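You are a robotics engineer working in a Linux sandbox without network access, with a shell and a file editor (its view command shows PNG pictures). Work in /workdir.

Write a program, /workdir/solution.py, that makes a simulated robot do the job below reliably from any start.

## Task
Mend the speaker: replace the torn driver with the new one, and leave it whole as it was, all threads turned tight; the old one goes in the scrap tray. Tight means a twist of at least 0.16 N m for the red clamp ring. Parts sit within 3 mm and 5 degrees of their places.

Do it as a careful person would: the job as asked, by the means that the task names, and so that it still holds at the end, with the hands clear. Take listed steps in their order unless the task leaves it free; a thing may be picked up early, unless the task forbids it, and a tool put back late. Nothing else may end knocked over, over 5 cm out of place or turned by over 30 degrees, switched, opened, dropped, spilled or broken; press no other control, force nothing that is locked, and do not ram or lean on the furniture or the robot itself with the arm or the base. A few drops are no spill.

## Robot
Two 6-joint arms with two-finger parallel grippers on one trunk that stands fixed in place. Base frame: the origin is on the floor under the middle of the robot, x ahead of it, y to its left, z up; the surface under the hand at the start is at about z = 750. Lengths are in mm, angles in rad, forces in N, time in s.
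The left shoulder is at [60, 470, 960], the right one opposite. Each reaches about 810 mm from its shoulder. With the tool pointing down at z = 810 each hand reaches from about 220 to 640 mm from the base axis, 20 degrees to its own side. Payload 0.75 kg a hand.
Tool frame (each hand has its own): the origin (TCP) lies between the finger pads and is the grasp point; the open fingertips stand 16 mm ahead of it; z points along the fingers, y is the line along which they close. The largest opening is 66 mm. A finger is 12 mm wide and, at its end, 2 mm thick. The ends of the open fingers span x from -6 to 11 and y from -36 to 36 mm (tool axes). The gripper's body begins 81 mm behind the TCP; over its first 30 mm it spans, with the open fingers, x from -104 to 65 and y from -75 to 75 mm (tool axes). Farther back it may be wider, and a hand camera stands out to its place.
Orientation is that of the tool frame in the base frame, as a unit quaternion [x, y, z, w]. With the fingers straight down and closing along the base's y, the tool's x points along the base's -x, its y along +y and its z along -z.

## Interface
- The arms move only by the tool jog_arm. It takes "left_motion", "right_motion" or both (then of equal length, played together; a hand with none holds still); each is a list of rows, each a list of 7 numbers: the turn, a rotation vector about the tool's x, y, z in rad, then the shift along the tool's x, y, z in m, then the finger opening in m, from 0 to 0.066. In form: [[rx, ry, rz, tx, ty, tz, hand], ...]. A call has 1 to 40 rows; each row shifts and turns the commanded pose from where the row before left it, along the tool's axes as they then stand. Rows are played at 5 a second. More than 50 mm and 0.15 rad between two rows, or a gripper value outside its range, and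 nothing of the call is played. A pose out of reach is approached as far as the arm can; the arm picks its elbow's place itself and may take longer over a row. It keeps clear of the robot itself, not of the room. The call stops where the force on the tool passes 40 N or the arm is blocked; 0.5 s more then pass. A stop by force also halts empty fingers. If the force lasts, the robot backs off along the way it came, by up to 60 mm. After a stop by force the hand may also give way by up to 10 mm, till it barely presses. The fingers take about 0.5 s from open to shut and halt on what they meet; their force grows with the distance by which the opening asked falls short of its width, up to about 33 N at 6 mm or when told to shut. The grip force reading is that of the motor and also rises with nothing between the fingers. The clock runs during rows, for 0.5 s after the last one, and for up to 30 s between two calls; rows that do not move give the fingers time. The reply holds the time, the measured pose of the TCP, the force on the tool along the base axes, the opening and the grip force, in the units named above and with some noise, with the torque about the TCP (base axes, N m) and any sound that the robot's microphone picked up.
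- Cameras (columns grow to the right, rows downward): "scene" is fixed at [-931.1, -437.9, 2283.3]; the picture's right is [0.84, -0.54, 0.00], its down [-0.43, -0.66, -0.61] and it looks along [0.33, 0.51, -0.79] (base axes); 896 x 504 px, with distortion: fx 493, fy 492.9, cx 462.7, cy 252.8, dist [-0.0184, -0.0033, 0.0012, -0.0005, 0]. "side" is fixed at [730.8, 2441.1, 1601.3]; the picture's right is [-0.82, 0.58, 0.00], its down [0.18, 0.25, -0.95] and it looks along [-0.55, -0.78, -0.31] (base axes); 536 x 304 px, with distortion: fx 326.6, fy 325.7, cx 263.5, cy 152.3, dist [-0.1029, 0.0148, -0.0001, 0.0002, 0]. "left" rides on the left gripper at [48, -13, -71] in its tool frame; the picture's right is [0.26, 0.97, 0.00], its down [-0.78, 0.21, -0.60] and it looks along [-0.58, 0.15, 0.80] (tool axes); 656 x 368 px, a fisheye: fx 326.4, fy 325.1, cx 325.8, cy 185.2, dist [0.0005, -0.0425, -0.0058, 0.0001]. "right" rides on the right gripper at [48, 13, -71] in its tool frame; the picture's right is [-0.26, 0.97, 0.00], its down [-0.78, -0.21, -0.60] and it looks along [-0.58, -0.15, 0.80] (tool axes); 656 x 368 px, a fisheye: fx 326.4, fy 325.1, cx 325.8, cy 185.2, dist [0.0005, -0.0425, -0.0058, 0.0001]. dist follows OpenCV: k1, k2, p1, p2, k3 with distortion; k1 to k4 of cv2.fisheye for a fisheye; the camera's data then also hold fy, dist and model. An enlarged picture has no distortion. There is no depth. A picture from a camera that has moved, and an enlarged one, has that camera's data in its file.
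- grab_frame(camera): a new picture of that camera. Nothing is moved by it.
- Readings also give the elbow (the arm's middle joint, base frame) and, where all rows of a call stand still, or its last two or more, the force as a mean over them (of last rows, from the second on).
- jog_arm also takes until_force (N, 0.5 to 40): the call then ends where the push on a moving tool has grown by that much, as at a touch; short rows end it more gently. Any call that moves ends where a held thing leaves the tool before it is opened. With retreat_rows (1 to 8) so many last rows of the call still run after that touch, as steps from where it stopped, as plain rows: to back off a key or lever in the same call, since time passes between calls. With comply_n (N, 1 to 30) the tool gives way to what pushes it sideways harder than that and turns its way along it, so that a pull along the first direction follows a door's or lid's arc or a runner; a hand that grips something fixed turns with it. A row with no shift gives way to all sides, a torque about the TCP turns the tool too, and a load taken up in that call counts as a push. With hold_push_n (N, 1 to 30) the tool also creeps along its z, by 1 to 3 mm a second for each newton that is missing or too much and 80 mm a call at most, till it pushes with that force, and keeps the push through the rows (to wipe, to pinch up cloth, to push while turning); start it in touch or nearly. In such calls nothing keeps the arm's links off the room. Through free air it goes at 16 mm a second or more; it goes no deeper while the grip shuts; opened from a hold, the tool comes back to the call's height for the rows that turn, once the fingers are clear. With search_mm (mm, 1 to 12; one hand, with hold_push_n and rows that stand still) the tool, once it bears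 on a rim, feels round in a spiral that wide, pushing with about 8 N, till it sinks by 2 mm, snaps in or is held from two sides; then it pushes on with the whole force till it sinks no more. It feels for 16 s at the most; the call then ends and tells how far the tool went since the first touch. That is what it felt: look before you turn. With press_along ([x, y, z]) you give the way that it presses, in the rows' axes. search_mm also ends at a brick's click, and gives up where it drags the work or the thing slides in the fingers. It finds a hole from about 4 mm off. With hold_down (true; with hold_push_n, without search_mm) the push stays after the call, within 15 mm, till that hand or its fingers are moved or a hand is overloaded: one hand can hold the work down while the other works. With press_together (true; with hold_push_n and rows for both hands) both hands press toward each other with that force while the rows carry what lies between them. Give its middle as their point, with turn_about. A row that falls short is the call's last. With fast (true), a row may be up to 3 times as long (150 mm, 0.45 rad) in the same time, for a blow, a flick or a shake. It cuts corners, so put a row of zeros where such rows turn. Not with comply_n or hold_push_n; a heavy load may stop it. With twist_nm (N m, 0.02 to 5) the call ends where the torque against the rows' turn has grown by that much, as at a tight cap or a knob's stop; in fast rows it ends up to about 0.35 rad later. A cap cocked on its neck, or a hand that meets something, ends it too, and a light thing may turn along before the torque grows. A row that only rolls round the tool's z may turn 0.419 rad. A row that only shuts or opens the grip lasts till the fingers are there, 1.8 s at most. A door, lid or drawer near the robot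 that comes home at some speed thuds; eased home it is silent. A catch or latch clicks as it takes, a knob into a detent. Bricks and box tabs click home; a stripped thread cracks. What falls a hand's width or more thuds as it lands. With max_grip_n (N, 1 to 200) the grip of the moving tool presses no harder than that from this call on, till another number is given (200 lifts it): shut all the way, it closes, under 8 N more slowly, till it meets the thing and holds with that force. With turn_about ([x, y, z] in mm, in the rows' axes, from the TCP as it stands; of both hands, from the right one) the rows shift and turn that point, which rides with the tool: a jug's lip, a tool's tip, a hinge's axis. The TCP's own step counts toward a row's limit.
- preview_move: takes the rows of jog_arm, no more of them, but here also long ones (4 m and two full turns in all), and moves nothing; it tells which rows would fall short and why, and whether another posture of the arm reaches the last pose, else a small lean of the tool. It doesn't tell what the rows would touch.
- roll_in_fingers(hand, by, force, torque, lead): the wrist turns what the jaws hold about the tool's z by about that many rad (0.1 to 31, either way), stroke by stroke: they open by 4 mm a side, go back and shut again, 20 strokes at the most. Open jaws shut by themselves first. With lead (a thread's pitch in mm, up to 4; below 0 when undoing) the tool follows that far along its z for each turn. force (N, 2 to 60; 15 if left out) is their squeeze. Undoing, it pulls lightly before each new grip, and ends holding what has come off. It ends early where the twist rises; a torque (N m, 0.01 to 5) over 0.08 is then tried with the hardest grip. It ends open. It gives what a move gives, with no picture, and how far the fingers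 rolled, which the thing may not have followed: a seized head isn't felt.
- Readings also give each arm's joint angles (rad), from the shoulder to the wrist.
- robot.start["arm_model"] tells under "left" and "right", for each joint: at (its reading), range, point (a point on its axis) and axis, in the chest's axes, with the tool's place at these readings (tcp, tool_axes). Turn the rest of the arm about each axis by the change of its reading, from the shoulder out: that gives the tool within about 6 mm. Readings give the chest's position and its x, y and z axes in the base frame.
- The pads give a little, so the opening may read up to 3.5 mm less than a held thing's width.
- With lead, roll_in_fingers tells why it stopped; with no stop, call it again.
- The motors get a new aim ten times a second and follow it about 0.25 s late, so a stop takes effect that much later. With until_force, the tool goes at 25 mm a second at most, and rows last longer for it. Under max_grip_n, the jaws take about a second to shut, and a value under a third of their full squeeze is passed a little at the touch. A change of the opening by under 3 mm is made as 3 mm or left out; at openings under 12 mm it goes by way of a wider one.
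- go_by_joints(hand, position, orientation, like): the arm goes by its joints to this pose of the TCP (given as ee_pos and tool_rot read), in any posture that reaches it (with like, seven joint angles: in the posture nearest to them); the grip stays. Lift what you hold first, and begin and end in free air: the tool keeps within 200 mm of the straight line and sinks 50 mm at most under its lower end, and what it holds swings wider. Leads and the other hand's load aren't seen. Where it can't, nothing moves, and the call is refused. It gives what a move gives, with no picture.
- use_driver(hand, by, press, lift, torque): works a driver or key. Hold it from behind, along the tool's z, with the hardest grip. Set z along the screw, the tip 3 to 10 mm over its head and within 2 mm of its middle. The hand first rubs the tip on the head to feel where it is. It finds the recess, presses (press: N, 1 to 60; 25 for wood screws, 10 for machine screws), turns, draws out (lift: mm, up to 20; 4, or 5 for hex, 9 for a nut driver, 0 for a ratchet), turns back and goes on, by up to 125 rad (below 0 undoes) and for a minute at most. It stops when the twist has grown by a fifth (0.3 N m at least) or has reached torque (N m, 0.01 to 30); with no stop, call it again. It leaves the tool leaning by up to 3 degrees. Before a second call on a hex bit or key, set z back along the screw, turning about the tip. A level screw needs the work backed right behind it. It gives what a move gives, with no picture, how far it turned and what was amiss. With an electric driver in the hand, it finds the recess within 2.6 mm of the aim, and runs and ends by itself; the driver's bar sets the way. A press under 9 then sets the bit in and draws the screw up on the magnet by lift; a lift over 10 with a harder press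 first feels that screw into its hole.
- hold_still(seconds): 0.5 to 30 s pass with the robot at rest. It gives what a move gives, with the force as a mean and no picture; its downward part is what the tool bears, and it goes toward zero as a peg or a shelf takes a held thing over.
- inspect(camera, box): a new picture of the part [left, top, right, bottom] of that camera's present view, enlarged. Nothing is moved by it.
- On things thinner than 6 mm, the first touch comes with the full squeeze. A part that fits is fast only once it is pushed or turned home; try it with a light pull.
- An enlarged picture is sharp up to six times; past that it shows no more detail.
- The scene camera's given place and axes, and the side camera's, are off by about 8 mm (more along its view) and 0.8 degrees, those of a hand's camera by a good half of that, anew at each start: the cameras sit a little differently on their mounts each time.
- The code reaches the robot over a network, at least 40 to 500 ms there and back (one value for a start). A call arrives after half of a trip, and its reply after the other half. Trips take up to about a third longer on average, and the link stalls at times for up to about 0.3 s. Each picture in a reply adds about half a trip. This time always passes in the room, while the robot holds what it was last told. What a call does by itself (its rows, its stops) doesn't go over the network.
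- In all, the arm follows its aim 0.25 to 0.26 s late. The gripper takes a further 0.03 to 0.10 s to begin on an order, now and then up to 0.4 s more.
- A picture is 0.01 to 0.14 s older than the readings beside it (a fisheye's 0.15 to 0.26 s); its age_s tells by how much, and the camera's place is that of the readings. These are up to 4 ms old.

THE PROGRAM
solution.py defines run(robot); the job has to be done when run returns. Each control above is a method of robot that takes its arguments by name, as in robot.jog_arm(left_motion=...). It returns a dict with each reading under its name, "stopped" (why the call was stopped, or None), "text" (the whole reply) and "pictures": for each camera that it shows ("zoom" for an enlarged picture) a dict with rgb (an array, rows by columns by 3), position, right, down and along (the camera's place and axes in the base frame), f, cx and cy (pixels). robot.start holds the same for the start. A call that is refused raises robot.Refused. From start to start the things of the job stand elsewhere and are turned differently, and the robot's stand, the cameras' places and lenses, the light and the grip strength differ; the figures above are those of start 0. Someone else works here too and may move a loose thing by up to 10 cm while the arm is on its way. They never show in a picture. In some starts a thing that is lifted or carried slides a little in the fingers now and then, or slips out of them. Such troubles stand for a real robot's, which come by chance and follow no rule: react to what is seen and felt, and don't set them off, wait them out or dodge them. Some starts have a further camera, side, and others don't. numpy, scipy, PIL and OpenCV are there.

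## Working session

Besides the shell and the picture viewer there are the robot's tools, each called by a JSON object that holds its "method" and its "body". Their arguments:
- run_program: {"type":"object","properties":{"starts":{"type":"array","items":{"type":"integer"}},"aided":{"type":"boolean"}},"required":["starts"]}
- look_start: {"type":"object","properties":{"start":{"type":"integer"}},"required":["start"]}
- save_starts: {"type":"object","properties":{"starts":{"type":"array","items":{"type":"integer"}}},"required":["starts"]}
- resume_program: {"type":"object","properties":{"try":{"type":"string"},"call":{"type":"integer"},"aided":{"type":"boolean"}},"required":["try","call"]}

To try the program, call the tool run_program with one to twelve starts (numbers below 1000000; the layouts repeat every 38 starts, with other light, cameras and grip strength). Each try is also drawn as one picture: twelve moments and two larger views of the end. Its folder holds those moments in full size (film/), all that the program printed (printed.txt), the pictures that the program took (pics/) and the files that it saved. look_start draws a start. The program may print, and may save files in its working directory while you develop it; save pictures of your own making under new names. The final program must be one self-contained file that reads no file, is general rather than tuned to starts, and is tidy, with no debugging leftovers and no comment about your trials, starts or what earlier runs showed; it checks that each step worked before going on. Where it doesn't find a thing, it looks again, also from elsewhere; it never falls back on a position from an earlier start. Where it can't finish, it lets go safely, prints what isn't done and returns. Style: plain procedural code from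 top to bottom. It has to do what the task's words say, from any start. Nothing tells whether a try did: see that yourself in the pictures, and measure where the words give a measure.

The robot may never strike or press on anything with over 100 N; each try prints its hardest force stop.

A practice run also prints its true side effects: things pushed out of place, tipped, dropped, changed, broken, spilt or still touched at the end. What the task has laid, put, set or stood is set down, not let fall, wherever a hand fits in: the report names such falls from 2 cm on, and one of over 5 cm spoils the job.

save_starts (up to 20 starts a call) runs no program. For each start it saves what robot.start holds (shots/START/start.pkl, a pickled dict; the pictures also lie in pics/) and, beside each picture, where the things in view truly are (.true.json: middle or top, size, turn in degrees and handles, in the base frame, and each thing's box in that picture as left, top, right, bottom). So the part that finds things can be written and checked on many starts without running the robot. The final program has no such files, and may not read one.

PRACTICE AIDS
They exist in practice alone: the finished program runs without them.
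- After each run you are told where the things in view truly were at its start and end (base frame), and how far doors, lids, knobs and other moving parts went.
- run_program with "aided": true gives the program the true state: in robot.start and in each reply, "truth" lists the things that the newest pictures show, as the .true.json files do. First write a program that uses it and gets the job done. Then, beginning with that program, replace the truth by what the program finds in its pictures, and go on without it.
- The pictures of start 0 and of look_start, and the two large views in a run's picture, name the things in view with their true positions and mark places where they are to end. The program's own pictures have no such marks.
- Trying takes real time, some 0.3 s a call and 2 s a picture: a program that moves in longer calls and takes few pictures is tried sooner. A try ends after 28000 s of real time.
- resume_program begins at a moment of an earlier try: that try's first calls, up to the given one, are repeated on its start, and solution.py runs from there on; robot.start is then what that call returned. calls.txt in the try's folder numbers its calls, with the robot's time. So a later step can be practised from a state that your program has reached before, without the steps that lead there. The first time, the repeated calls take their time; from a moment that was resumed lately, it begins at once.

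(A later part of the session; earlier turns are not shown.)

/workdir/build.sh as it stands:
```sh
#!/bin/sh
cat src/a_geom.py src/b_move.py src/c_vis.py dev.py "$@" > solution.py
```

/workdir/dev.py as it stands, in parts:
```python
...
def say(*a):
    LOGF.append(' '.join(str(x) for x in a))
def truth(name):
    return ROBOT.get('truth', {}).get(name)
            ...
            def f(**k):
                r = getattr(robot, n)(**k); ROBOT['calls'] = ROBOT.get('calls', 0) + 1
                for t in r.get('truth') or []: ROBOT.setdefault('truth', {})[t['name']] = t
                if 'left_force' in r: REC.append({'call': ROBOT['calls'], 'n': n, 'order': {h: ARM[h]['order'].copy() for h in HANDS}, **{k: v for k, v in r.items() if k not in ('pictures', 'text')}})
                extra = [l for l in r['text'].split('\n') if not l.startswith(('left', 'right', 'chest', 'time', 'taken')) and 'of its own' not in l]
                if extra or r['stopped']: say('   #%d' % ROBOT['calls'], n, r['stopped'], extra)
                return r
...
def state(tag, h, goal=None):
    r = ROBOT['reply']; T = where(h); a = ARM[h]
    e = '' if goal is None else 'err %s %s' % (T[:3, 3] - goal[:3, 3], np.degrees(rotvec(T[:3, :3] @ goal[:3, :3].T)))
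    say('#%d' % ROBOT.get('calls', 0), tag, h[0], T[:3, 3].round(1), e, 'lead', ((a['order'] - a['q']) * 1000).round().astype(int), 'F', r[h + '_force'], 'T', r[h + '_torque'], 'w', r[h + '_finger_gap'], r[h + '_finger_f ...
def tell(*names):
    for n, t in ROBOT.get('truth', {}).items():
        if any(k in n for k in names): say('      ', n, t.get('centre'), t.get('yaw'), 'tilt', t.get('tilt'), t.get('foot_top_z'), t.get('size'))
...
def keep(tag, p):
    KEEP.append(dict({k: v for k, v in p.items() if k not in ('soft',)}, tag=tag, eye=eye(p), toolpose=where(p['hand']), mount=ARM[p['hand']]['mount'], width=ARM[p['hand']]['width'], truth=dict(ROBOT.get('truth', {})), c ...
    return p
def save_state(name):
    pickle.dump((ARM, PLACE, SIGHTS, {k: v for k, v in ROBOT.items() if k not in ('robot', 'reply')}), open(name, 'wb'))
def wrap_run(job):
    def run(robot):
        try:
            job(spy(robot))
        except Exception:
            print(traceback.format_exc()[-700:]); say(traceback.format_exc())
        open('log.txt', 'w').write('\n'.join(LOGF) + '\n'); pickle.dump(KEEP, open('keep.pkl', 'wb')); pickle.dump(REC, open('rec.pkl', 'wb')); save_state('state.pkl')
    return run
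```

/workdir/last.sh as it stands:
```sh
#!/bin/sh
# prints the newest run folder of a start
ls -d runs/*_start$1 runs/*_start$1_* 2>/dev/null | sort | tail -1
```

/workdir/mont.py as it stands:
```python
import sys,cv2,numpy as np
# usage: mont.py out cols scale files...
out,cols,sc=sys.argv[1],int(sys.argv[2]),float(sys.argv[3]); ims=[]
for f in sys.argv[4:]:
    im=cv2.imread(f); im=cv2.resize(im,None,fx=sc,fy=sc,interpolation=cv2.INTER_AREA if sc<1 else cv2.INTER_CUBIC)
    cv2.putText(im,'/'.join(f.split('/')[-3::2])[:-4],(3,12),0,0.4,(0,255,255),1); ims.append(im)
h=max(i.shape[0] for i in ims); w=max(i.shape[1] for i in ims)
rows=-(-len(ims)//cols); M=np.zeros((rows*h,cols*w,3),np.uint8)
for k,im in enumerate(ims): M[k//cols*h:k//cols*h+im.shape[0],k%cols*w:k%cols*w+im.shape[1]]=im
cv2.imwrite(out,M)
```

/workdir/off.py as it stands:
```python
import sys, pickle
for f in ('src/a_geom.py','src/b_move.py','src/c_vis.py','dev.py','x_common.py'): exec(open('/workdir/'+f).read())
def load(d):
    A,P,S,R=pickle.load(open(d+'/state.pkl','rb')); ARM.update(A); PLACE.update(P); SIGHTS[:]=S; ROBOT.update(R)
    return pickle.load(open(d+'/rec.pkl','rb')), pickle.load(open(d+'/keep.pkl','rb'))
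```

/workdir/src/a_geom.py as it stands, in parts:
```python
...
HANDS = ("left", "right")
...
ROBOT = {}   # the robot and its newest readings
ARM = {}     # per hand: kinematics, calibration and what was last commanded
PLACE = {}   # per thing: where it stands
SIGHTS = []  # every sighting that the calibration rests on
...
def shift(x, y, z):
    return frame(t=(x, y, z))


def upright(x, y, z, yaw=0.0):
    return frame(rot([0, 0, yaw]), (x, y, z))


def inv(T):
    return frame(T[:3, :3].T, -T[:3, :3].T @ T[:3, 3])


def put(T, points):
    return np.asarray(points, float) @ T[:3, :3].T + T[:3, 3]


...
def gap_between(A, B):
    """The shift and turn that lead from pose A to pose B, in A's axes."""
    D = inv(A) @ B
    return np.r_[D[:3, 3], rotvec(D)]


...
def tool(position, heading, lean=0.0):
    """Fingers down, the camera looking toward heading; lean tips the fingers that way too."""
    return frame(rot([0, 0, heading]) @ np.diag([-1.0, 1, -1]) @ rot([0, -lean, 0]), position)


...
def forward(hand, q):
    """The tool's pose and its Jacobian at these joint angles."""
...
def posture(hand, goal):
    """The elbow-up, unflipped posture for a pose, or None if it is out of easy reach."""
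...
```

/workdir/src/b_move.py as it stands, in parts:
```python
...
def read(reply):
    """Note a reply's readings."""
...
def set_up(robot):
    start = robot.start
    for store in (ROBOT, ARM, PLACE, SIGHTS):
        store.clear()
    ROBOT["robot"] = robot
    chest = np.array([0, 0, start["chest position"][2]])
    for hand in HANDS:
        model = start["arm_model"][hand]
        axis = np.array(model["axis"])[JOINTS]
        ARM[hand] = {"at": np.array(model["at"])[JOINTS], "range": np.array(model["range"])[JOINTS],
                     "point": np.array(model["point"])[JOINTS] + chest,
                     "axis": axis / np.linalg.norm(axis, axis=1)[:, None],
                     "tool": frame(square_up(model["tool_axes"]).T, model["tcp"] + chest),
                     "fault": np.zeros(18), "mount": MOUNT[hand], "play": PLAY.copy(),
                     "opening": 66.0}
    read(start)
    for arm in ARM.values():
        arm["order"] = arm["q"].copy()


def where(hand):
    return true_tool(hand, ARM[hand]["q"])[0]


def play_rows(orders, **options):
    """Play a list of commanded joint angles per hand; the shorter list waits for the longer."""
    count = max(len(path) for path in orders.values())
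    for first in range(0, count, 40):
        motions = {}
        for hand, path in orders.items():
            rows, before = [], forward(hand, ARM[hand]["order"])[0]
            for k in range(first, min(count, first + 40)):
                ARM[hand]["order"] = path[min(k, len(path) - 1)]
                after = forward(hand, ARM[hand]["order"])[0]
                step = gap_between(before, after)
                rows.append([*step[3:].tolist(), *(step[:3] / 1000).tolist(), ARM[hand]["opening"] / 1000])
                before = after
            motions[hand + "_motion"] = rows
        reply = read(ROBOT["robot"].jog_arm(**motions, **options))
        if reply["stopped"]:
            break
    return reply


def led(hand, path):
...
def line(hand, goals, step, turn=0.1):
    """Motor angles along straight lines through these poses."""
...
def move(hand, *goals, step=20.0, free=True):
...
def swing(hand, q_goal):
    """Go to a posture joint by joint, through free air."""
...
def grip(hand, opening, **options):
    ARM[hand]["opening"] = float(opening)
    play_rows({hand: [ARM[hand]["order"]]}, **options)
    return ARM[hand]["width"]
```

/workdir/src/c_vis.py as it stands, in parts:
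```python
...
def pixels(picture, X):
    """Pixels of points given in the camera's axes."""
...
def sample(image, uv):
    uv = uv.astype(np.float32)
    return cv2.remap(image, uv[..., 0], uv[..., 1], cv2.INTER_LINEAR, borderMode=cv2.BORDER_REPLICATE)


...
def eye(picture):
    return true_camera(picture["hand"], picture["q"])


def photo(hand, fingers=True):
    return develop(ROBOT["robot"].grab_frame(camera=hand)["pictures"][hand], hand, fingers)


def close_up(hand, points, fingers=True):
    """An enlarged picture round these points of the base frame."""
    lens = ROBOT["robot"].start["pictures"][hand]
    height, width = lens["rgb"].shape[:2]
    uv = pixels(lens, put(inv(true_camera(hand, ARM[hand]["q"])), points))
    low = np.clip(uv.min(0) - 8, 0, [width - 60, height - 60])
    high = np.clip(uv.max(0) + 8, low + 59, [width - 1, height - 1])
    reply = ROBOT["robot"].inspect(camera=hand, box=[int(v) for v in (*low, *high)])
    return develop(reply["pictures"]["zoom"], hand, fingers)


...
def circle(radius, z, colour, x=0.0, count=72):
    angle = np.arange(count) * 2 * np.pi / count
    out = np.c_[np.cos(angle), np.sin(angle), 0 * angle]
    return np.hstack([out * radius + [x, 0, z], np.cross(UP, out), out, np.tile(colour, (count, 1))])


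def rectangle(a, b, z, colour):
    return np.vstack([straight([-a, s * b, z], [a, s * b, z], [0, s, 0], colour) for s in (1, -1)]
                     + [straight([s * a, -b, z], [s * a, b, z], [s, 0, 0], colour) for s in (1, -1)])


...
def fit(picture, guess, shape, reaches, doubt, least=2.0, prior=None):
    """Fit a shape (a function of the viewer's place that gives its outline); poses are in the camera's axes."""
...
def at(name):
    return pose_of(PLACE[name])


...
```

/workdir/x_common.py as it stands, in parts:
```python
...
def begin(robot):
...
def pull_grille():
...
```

```bash
cd /workdir && d=$(./last.sh 0); tail -n +20 $d/log.txt; ls $d/pics | grep png | tail -16
```

```text
fault [-1.42  0.02 -0.13  1.76  0.72 -0.27  0.    0.06 -0.17  0.12 -0.01  0.  ] [-0.01 -0.08 -0.04] [-0.06  0.39  0.3 ] spot [359.33  72.99] -88.11782707884284
#22 near r [359.5  52.2 831. ] err [-0.47 -0.97 -1.27] [-0.35  0.46 -0.26] lead [  1  13 -11   3  -8  -4] F [-7.8, -10.7, 3.9] T [0.07, 0.26, 0.18] w 66.0 0.0
#23 at r [360.   54.  784.1] err [-0.01  0.86 -0.14] [-0.16  0.14  0.01] lead [  0  11  -4  16  -9 -18] F [-6.5, -9.7, 5.8] T [0.01, 0.2, 0.27] w 66.0 0.0
#24 shut r [360.2  54.8 784.2] err [ 0.17  1.7  -0.02] [ 0.15 -0.22  0.15] lead [-1 10 -4  2 -7  1] F [-5.9, -7.3, 5.5] T [-0.28, 0.05, -0.05] w 59.6 33.0
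#26 near l [359.8  83.4 834.9] err [ 0.84 -0.81  1.24] [ 0.11 -0.06  0.2 ] lead [  3  15  -7  13  -5 -16] F [-7.3, 7.9, 3.4] T [-0.07, 0.14, -0.19] w 66.0 0.1
#27 at l [359.   84.4 812.7] err [ 0.06  0.17 -0.94] [ 0.27 -0.08  0.25] lead [ -3  15   9   9   1 -13] F [1.6, -0.1, 3.2] T [-0.09, 0.16, -0.2] w 66.0 0.0
#28 shut l [358.3  84.2 812.5] err [-0.62 -0.08 -1.08] [0.13 0.01 0.23] lead [-4 15  7  3 -1 -8] F [-2.8, -0.4, 4.6] T [-0.04, -0.2, 0.17] w 58.9 32.7
#29 pull 4 l [358.1  84.9 812.7] err [-0.84  0.66 -0.92] [ 0.41  0.33 -0.01] lead [ -4 -31  -6  -6   9  11] F [2.5, -4.0, -10.9] T [0.11, -0.3, 0.31] w 58.9 32.7
#29 pull 4 r [360.5  56.1 784.2] err [0.51 3.   0.  ] [ 0.33  0.22 -0.33] lead [-2  7  0 -3 -6 -7] F [-1.7, -2.3, 3.9] T [0.08, 0.28, 0.1] w 59.6 33.1
#30 pull 8 l [356.4  86.4 813. ] err [-2.51  2.16 -0.65] [ 0.71  0.87 -0.37] lead [ -1 -38  10   3   1   8] F [9.3, -11.7, -12.3] T [0.06, -0.54, 0.28] w 58.9 32.7
#30 pull 8 r [358.5  57.8 784.6] err [-1.44  4.71  0.33] [ 0.41  0.73 -0.56] lead [ -6   6   1  -5  -7 -18] F [-2.1, 0.7, 3.3] T [0.01, 0.41, -0.05] w 59.6 33.4
   #31 jog_arm None ['heard: pop']
#31 pull 12 l [356.9  85.8 820.6] err [-2.03  1.61  6.96] [ 0.22  0.64 -0.03] lead [  5 -30   4 -12  -6  17] F [7.4, -6.2, -8.7] T [-0.01, -0.01, 0.05] w 58.9 33.4
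#31 pull 12 r [358.8  57.4 784.2] err [-1.16  4.32 -0.06] [ 0.3   0.05 -0.02] lead [-6  6  1 -1 -5 -6] F [-1.9, -0.5, 3.5] T [0.25, 0.3, 0.09] w 59.6 32.8
#35 up l [357.8  85.7 859.2]  lead [  2 -30  -9 -15  -3  22] F [0.1, -0.9, -8.5] T [-0.05, -0.02, 0.09] w 58.9 33.0
#36 over l [497.4 240.2 860.4] err [-2.57 -1.04 -3.19] [-0.03  0.86  0.  ] lead [ -1   9 -12 -12  -3  12] F [-13.7, 1.0, 2.1] T [0.05, -0.17, 0.19] w 58.9 33.1
       grey speaker grille [497.0, 224.0, 851.0] -90.0 tilt 12 [826.0, 877.0] [120.0, 60.0, 26.0]
#38 down l [502.8 237.1 787.8] err [ 2.75 -4.2   4.2 ] [-0.94 -0.15  0.53] lead [ -4  15  -7  -8 -13 -17] F [-11.7, 2.4, 9.7] T [0.16, 0.34, -0.04] w 58.9 32.5
       black speaker housing [354.0, 73.0, 777.0] -89.0 tilt 0 [757.0, 797.0] [120.0, 60.0, 40.0]
       grey speaker grille [503.0, 219.0, 770.0] -89.0 tilt 0 [757.0, 783.0] [120.0, 60.0, 26.0]
       black speaker housing [354.0, 73.0, 777.0] -89.0 tilt 0 [757.0, 797.0] [120.0, 60.0, 40.0]
       grey speaker grille [503.0, 219.0, 770.0] -89.0 tilt 0 [757.0, 783.0] [120.0, 60.0, 26.0]
       red clamp ring [354.0, 95.0, 800.0] -89.0 tilt 0 [790.0, 809.0] [46.0, 46.0, 18.0]
       black speaker housing [354.0, 73.0, 777.0] -89.0 tilt 0 [757.0, 797.0] [120.0, 60.0, 40.0]
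       grey speaker grille [503.0, 219.0, 770.0] -89.0 tilt 0 [757.0, 783.0] [120.0, 60.0, 26.0]
       red clamp ring [354.0, 95.0, 800.0] -89.0 tilt 0 [790.0, 809.0] [46.0, 46.0, 18.0]
       black speaker housing [354.0, 73.0, 777.0] -89.0 tilt 0 [757.0, 797.0] [120.0, 60.0, 40.0]
       grey speaker grille [503.0, 219.0, 770.0] -89.0 tilt 0 [757.0, 783.0] [120.0, 60.0, 26.0]
       red clamp ring [354.0, 95.0, 800.0] -89.0 tilt 0 [790.0, 809.0] [46.0, 46.0, 18.0]
#53 ring l [356.9  95.4 813.9] err [-0.46 -1.56  0.85] [-0.29 -0.39 -0.33] lead [ 1 17  1  1  4 -4] F [2.2, -2.9, 4.6] T [0.26, 0.14, -0.01] w 66.0 0.0
   #55 preview_move None ['every row is in reach']
every row is in reach
#56 shut l [356.8  95.6 813.4] err [-0.54 -1.36  0.43] [-0.19 -0.42 -0.41] lead [ 1 17  1  3  4 -4] F [-1.9, 4.2, 6.1] T [-0.24, -0.08, -0.01] w 44.4 33.2
       black speaker housing [354.0, 73.0, 777.0] -89.0 tilt 0 [757.0, 797.0] [120.0, 60.0, 40.0]
       red clamp ring [353.0, 95.0, 800.0] -89.0 tilt 0 [790.0, 809.0] [46.0, 46.0, 18.0]
   #58 roll_in_fingers None ['fingers rolled: -3.002', 'strokes: 3']
#58 rolled l [359.3  94.3 805.2] err [ 2.   -2.66 -7.82] [  1.18   0.33 140.08] lead [   10   -16    29   -16    -9 -2437] F [1.6, -2.4, 0.9] T [0.21, 0.15, -0.01] w 65.5 0.1
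[ 0.92  0.65  1.48 -0.02  1.01  2.42] ['stopped', 'text', 'time', 'chest position', 'chest axes', 'fingers rolled', 'strokes', 'truth', 'pictures']
       black speaker housing [364.0, 73.0, 777.0] -69.0 tilt 0 [757.0, 797.0] [120.0, 60.0, 40.0]
       red clamp ring [356.0, 93.0, 800.0] 74.0 tilt 0 [791.0, 809.0] [46.0, 46.0, 18.0]
   #60 roll_in_fingers the force on the tool changed by as much as was asked; the commanded pose is now the measured one ['stopped: the force on the tool changed by as much as was asked; the commanded pose is now the measured one', 'fingers rolled: 0.0', 'strokes: 0']
#60 rolled l [359.7  92.9 805.4] err [ 2.32 -4.06 -7.59] [  1.95   1.22 135.9 ] lead [   15   -22    41   -34   -19 -2350] F [2.8, -3.0, 4.0] T [-0.02, -0.17, 0.04] w 65.1 0.1
[0.91 0.65 1.47 0.   1.02 2.33] ['stopped', 'text', 'time', 'chest position', 'chest axes', 'fingers rolled', 'strokes', 'truth', 'pictures']
       black speaker housing [361.0, 77.0, 777.0] -73.0 tilt 0 [757.0, 797.0] [120.0, 60.0, 40.0]
       red clamp ring [355.0, 98.0, 800.0] 71.0 tilt 0 [791.0, 809.0] [46.0, 46.0, 18.0]
   #62 roll_in_fingers None ['fingers rolled: -3.002', 'strokes: 3']
#62 rolled l [361.   91.5 813.7] err [ 3.71 -5.54  0.68] [  1.62   1.63 126.6 ] lead [   16   -11    52   -37   -38 -2185] F [-2.1, 0.9, -1.1] T [-0.19, -0.25, 0.01] w 65.8 0.0
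[0.91 0.64 1.46 0.01 1.04 2.17] ['stopped', 'text', 'time', 'chest position', 'chest axes', 'fingers rolled', 'strokes', 'truth', 'pictures']
       black speaker housing [363.0, 63.0, 777.0] -75.0 tilt 0 [757.0, 797.0] [120.0, 60.0, 40.0]
       red clamp ring [357.0, 85.0, 801.0] -121.0 tilt 0 [792.0, 810.0] [46.0, 46.0, 18.0]
   #64 roll_in_fingers None ['fingers rolled: -3.002', 'strokes: 3']
#64 rolled l [365.7  85.6 821.5] err [  8.41 -11.36   8.53] [  0.24   2.25 117.19] lead [   17    -9    78   -39   -47 -2020] F [-2.0, 2.6, -0.3] T [-0.13, -0.19, 0.03] w 66.0 0.2
[0.91 0.64 1.43 0.01 1.05 2.  ] ['stopped', 'text', 'time', 'chest position', 'chest axes', 'fingers rolled', 'strokes', 'truth', 'pictures']
       black speaker housing [376.0, 66.0, 777.0] -55.0 tilt 0 [757.0, 797.0] [120.0, 60.0, 40.0]
       red clamp ring [364.0, 84.0, 801.0] 49.0 tilt 0 [792.0, 811.0] [46.0, 46.0, 18.0]
025_left.png
050_left.png
055_left.png
058_left.png
059_zoom.png
061_left.png
062_zoom.png
065_left.png
066_zoom.png
068_left.png
071_left.png
074_left.png
077_left.png
080_left.png
083_left.png
086_left.png
```

```bash
cd /workdir && d=runs/012_start0/pics; python3 mont.py /tmp/m.png 3 0.9 $d/059_zoom.png $d/062_zoom.png $d/066_zoom.png;  python3 mont.py /tmp/m2.png 2 1 $d/050_left.png $d/055_left.png $d/068_left.png $d/071_left.png $d/074_left.png $d/077_left.png $d/083_left.png $d/086_left.png; tail -12 runs/012_start0/calls.txt | cut -c1-300
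```

```text
54 129.7 s grab_frame
55 129.8 s preview_move
56 131.3 s jog_arm
57 131.4 s grab_frame
58 174.5 s roll_in_fingers
59 174.6 s grab_frame
60 200.9 s roll_in_fingers
61 200.9 s grab_frame
62 237.8 s roll_in_fingers
63 237.9 s grab_frame
64 272.8 s roll_in_fingers
65 272.9 s grab_frame
```

View /tmp/m.png

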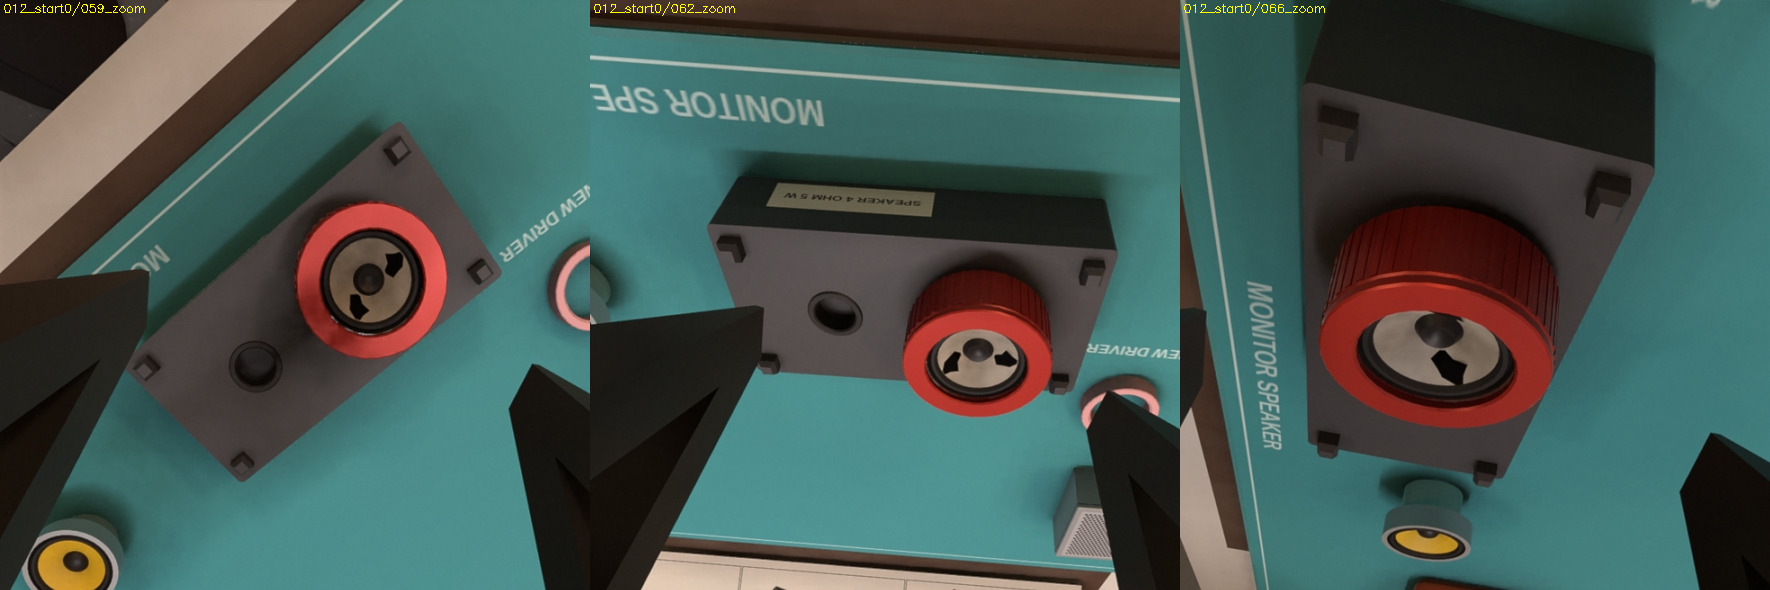

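View /tmp/m2.png

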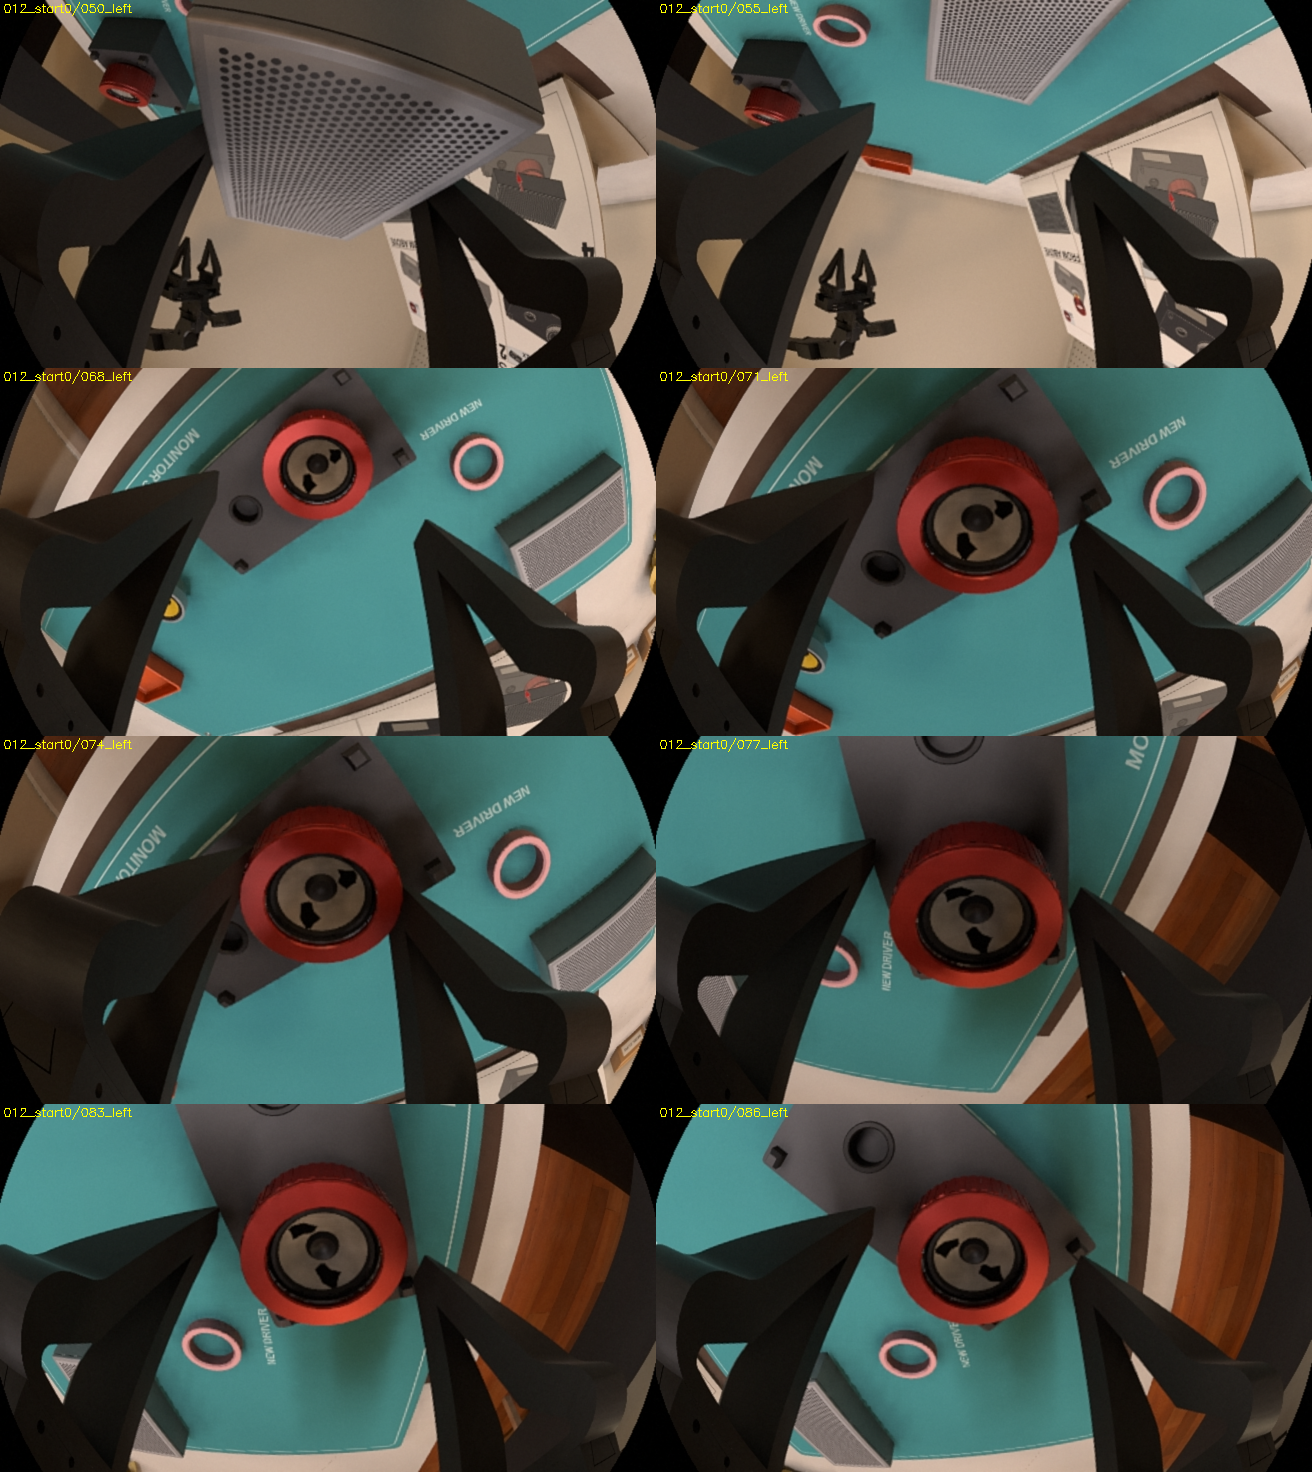

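```bash
cd /workdir
cat >> off.py <<'E'
def soft(p): p['soft']=cv2.GaussianBlur(p['rgb'].astype(np.float32),(0,0),0.8); return p
def ortho(p,T,xr,yr,z,sc=6):
    "T: thing pose in camera axes"
    xs=np.arange(xr[0],xr[1],1/sc); ys=np.arange(yr[1],yr[0],-1/sc); X,Y=np.meshgrid(xs,ys)
    uv=pixels(p,put(T,np.c_[X.ravel(),Y.ravel(),np.full(X.size,z)])).reshape(*X.shape,2)
    return sample(p['rgb'],uv)
E
cat > /tmp/g.py <<'E'
exec(open('/workdir/off.py').read())
rec,K=load('/workdir/runs/012_start0')
out=[]
for i,p in enumerate(K):
    print(i,p['tag'],p['call'])
    if p['tag']=='openz':
        soft(p); T0=inv(p['eye'])@upright(357,74,757,np.radians(-89))
        best=None
        for col in ((-1,1,0),):
            r=fit(p,T0,lambda v:np.vstack([rectangle(60,30,30,(-1,0.3,0))]),(6,4,2,1,.7),[10]*3+[.03]*3,1.5)
        print(r['match'],gap_between(T0,r['pose']))
        rows=[]
        for z in (30,40,51.5):
            im=ortho(p,r['pose'],(-65,65),(-35,35),z,5)[:,:,::-1].copy(); im=np.clip(im*1.6,0,255).astype(np.uint8)
            for x in range(-60,61,10): cv2.line(im,((x+65)*5,0),((x+65)*5,6),(0,255,255))
            for y in range(-30,31,10): cv2.line(im,(0,(35-y)*5),(6,(35-y)*5),(0,255,255))
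            rows.append(im)
        out.append(np.hstack(rows))
cv2.imwrite('/tmp/m.png',np.vstack(out))
E
python3 /tmp/g.py
```

```text
0 held 37
1 laid 41
2 open 43
3 openz 44
0.8228571428571428 [-2.62  1.    2.55  0.01 -0.   -0.01]
4 open 46
5 openz 47
0.8 [-1.56 -0.15  2.44  0.01  0.01 -0.  ]
6 open 49
7 openz 50
0.8222222222222222 [-1.66 -0.12  0.9   0.01 -0.   -0.01]
8 over 52
9 atring 54
10 shut 57
11 rolled 59
12 rolled 61
13 rolled 63
14 rolled 65
```

View /tmp/m.png

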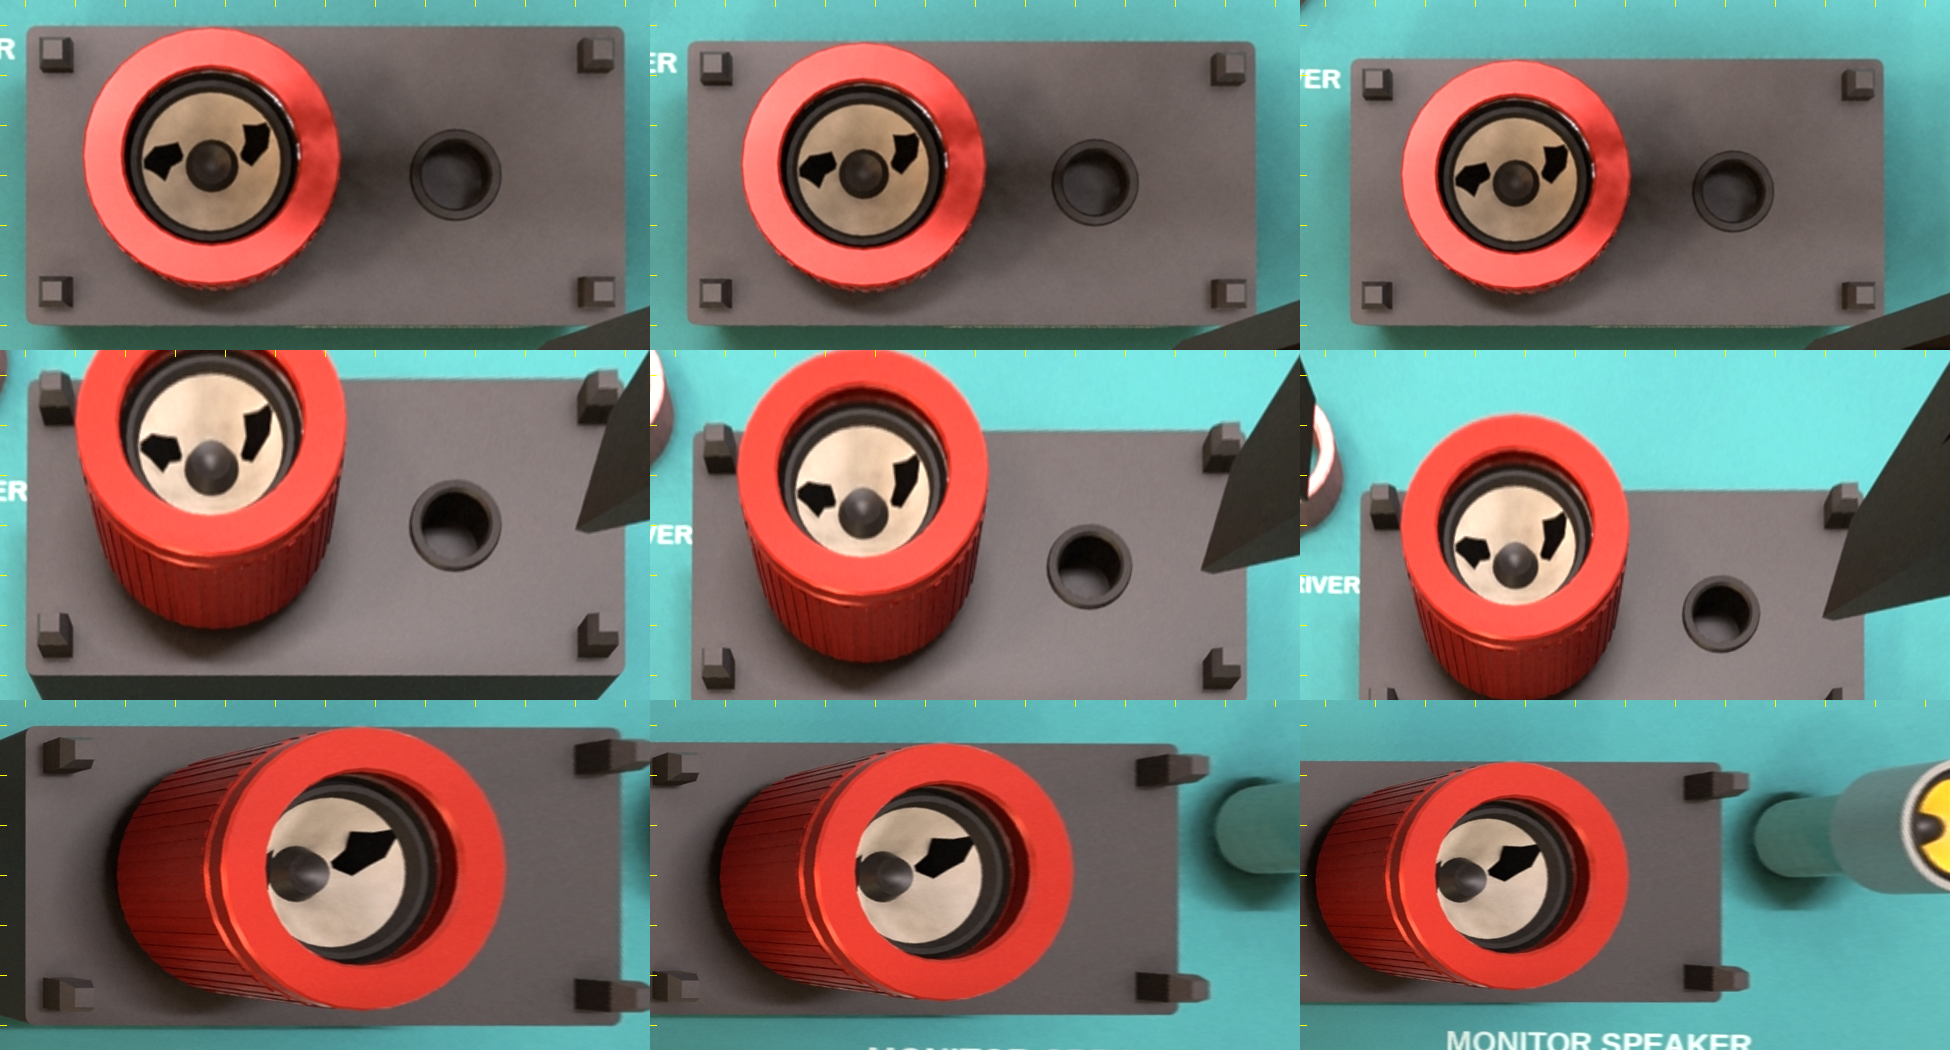

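```bash
cd /workdir
python3 - <<'E'
s=open('dev.py').read()
s=s.replace("def wrap_run(job):","""def checkpoint():
    save_state('cp%d.pkl' % ROBOT['calls']); say('CHECKPOINT', ROBOT['calls'])
def restore(robot, path):
    A, P, S, R = pickle.load(open('/workdir/runs/' + path, 'rb')); ARM.update(A); PLACE.update(P); SIGHTS[:] = S; ROBOT.update(R); ROBOT['robot'] = robot
def wrap_run(job):""")
open('dev.py','w').write(s)
s=open('src/b_move.py').read()
s=s.replace("""        if reply["stopped"]:
            break
    return reply""","""        if reply["stopped"]:
            for hand in orders:
                ARM[hand]["order"] = ARM[hand]["q"].copy()
            break
    return reply""")
s=s.replace("""    ROBOT["robot"] = robot
""","""    ROBOT["robot"] = robot
    ROBOT["lens"] = {hand: start["pictures"][hand] for hand in HANDS}
""")
open('src/b_move.py','w').write(s)
s=open('src/c_vis.py').read()
s=s.replace('lens = ROBOT["robot"].start["pictures"][hand]','lens = ROBOT["lens"][hand]')
open('src/c_vis.py','w').write(s)
E
cat >> x_common.py <<'E'
STIFF = np.array([90, 200, 200, 12, 40, 11.0])
def push_lead(h, F):
    return forward(h, ARM[h]['q'])[1][:3].T @ np.asarray(F, float) / 1000 / STIFF
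def ring_top(viewer): return np.vstack([circle(22.7, 0, (-1, 1, 0)), circle(15.6, 0, (1, -1, 0))])
def see_ring(h, guess, tag='ring'):
    p = keep(tag, photo(h)); T0 = inv(eye(p)) @ guess
    fits = [fit(p, T0 @ shift(x, y, 0), ring_top, (5, 3, 2, 1, .7), [10, 10, 3, .01, .01, 1e-4], 4) for x in (0, -6, 6) for y in (0, -6, 6)]
    r = max(fits, key=lambda f: f['match']); T = eye(p) @ r['pose']
    say('ring seen %.2f' % r['match'], T[:3, 3], 'in tool', (inv(where(h)) @ T)[:3, 3])
    return T
def roll(h, q6, step=0.35):
    a = ARM[h]; o = a['order'].copy(); o[5] = q6
    n = int(abs(q6 - a['order'][5]) / step) + 1
    return play_rows({h: list(np.linspace(a['order'], o, n + 1)[1:]) + [o]})
E
cat > x5.py <<'E'
def job(robot):
    begin(robot); pull_grille()
    S = at('speaker'); h = 'left'; a = ARM[h]
    c = put(S, [-22, 0, 51.5]); rad = np.arctan2(c[1] - 470, c[0] - 60)
    swing(h, posture(h, tool(c + [0, 0, 50], rad, 0)))
    c = see_ring(h, upright(*c))[:3, 3]
    G = tool([c[0], c[1], 811], rad - 1.5, 0)
    swing(h, posture(h, shift(0, 0, 30) @ G)); move(h, G, step=6); state('ring', h, G); see_ring(h, upright(*c)); checkpoint()
    grip(h, 0); state('shut', h, G); tell('ring', 'housing')
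    base = a['order'].copy(); o = base + push_lead(h, [0, 0, -10]); play_rows({h: [(base + o) / 2, o, o]}); state('press', h, G)
    sg = 1
    q6 = a['q'][5]; say('q', a['q'])
    for d in (0.01, .02, .03, .04, .05, .06, .08, .1, .15, .3):
        roll(h, q6 + sg * d); state('break %.2f' % d, h)
    photo(h); tell('ring', 'housing')
    o = base.copy(); o[5] = a['order'][5]; play_rows({h: [o, o]})
    roll(h, q6 + sg * np.pi); state('turned', h); see_ring(h, upright(*c)); tell('ring', 'housing')
    for k in range(8):
        grip(h, 60); roll(h, q6); state('back', h, G); c = see_ring(h, upright(*c))[:3, 3]
        grip(h, 0); roll(h, q6 + sg * np.pi); state('turned', h); see_ring(h, upright(*c)); tell('ring', 'housing')
        if k >= 2:
            T = where(h); move(h, shift(0, 0, 5) @ T, step=2, free=False); state('lift', h, T); photo(h); tell('ring', 'housing')
            if truth('red clamp ring')['foot_top_z'][0] - truth('black speaker housing')['foot_top_z'][0] > 41: break
            move(h, T, step=2, free=False); state('lowered', h, T)
    checkpoint()
    move(h, shift(0, 0, 40) @ T, step=5); keep('off', photo(h)); tell('ring', 'housing', 'torn')
run = wrap_run(job)
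E
./build.sh x_common.py x5.py
```

```text
(no output)
```

{"method": "run_program", "body": {"starts": [0], "aided": true}}

```text
start 0: the program ran to its end; ended at 226 s after 129 calls; force stops 0; side effects: none; picture: runs/013_start0/film.png
truly, at the start (base frame, mm): black speaker housing middle [356.0, 71.0, 777.0], turned -88.0 degrees; new driver middle [371.0, -64.0, 769.0], turned -63.0 degrees; grey speaker grille middle [356.0, 71.0, 800.0], turned -88.0 degrees; scrap top [418.0, -215.0, 761.0], turned -90.0 degrees; teal kit board middle [448.0, -5.0, 758.0], turned -90.0 degrees; scrap tray middle [418.0, -215.0, 768.0], turned -90.0 degrees
truly, at the end (base frame, mm): black speaker housing middle [277.0, 66.0, 775.0], turned -117.0 degrees; new driver middle [371.0, -64.0, 769.0], turned -63.0 degrees; red clamp ring middle [282.0, 86.0, 804.0], turned -108.0 degrees; grey speaker grille middle [501.0, 228.0, 770.0], turned -90.0 degrees; torn driver middle [283.0, 86.0, 794.0], turned -120.0 degrees; scrap top [418.0, -215.0, 761.0], turned -90.0 degrees; teal kit board middle [448.0, -5.0, 758.0], turned -90.0 degrees; scrap tray middle [418.0, -215.0, 768.0], turned -90.0 degrees; leaflet middle [738.0, -5.0, 883.0], turned -90.0 degrees
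```

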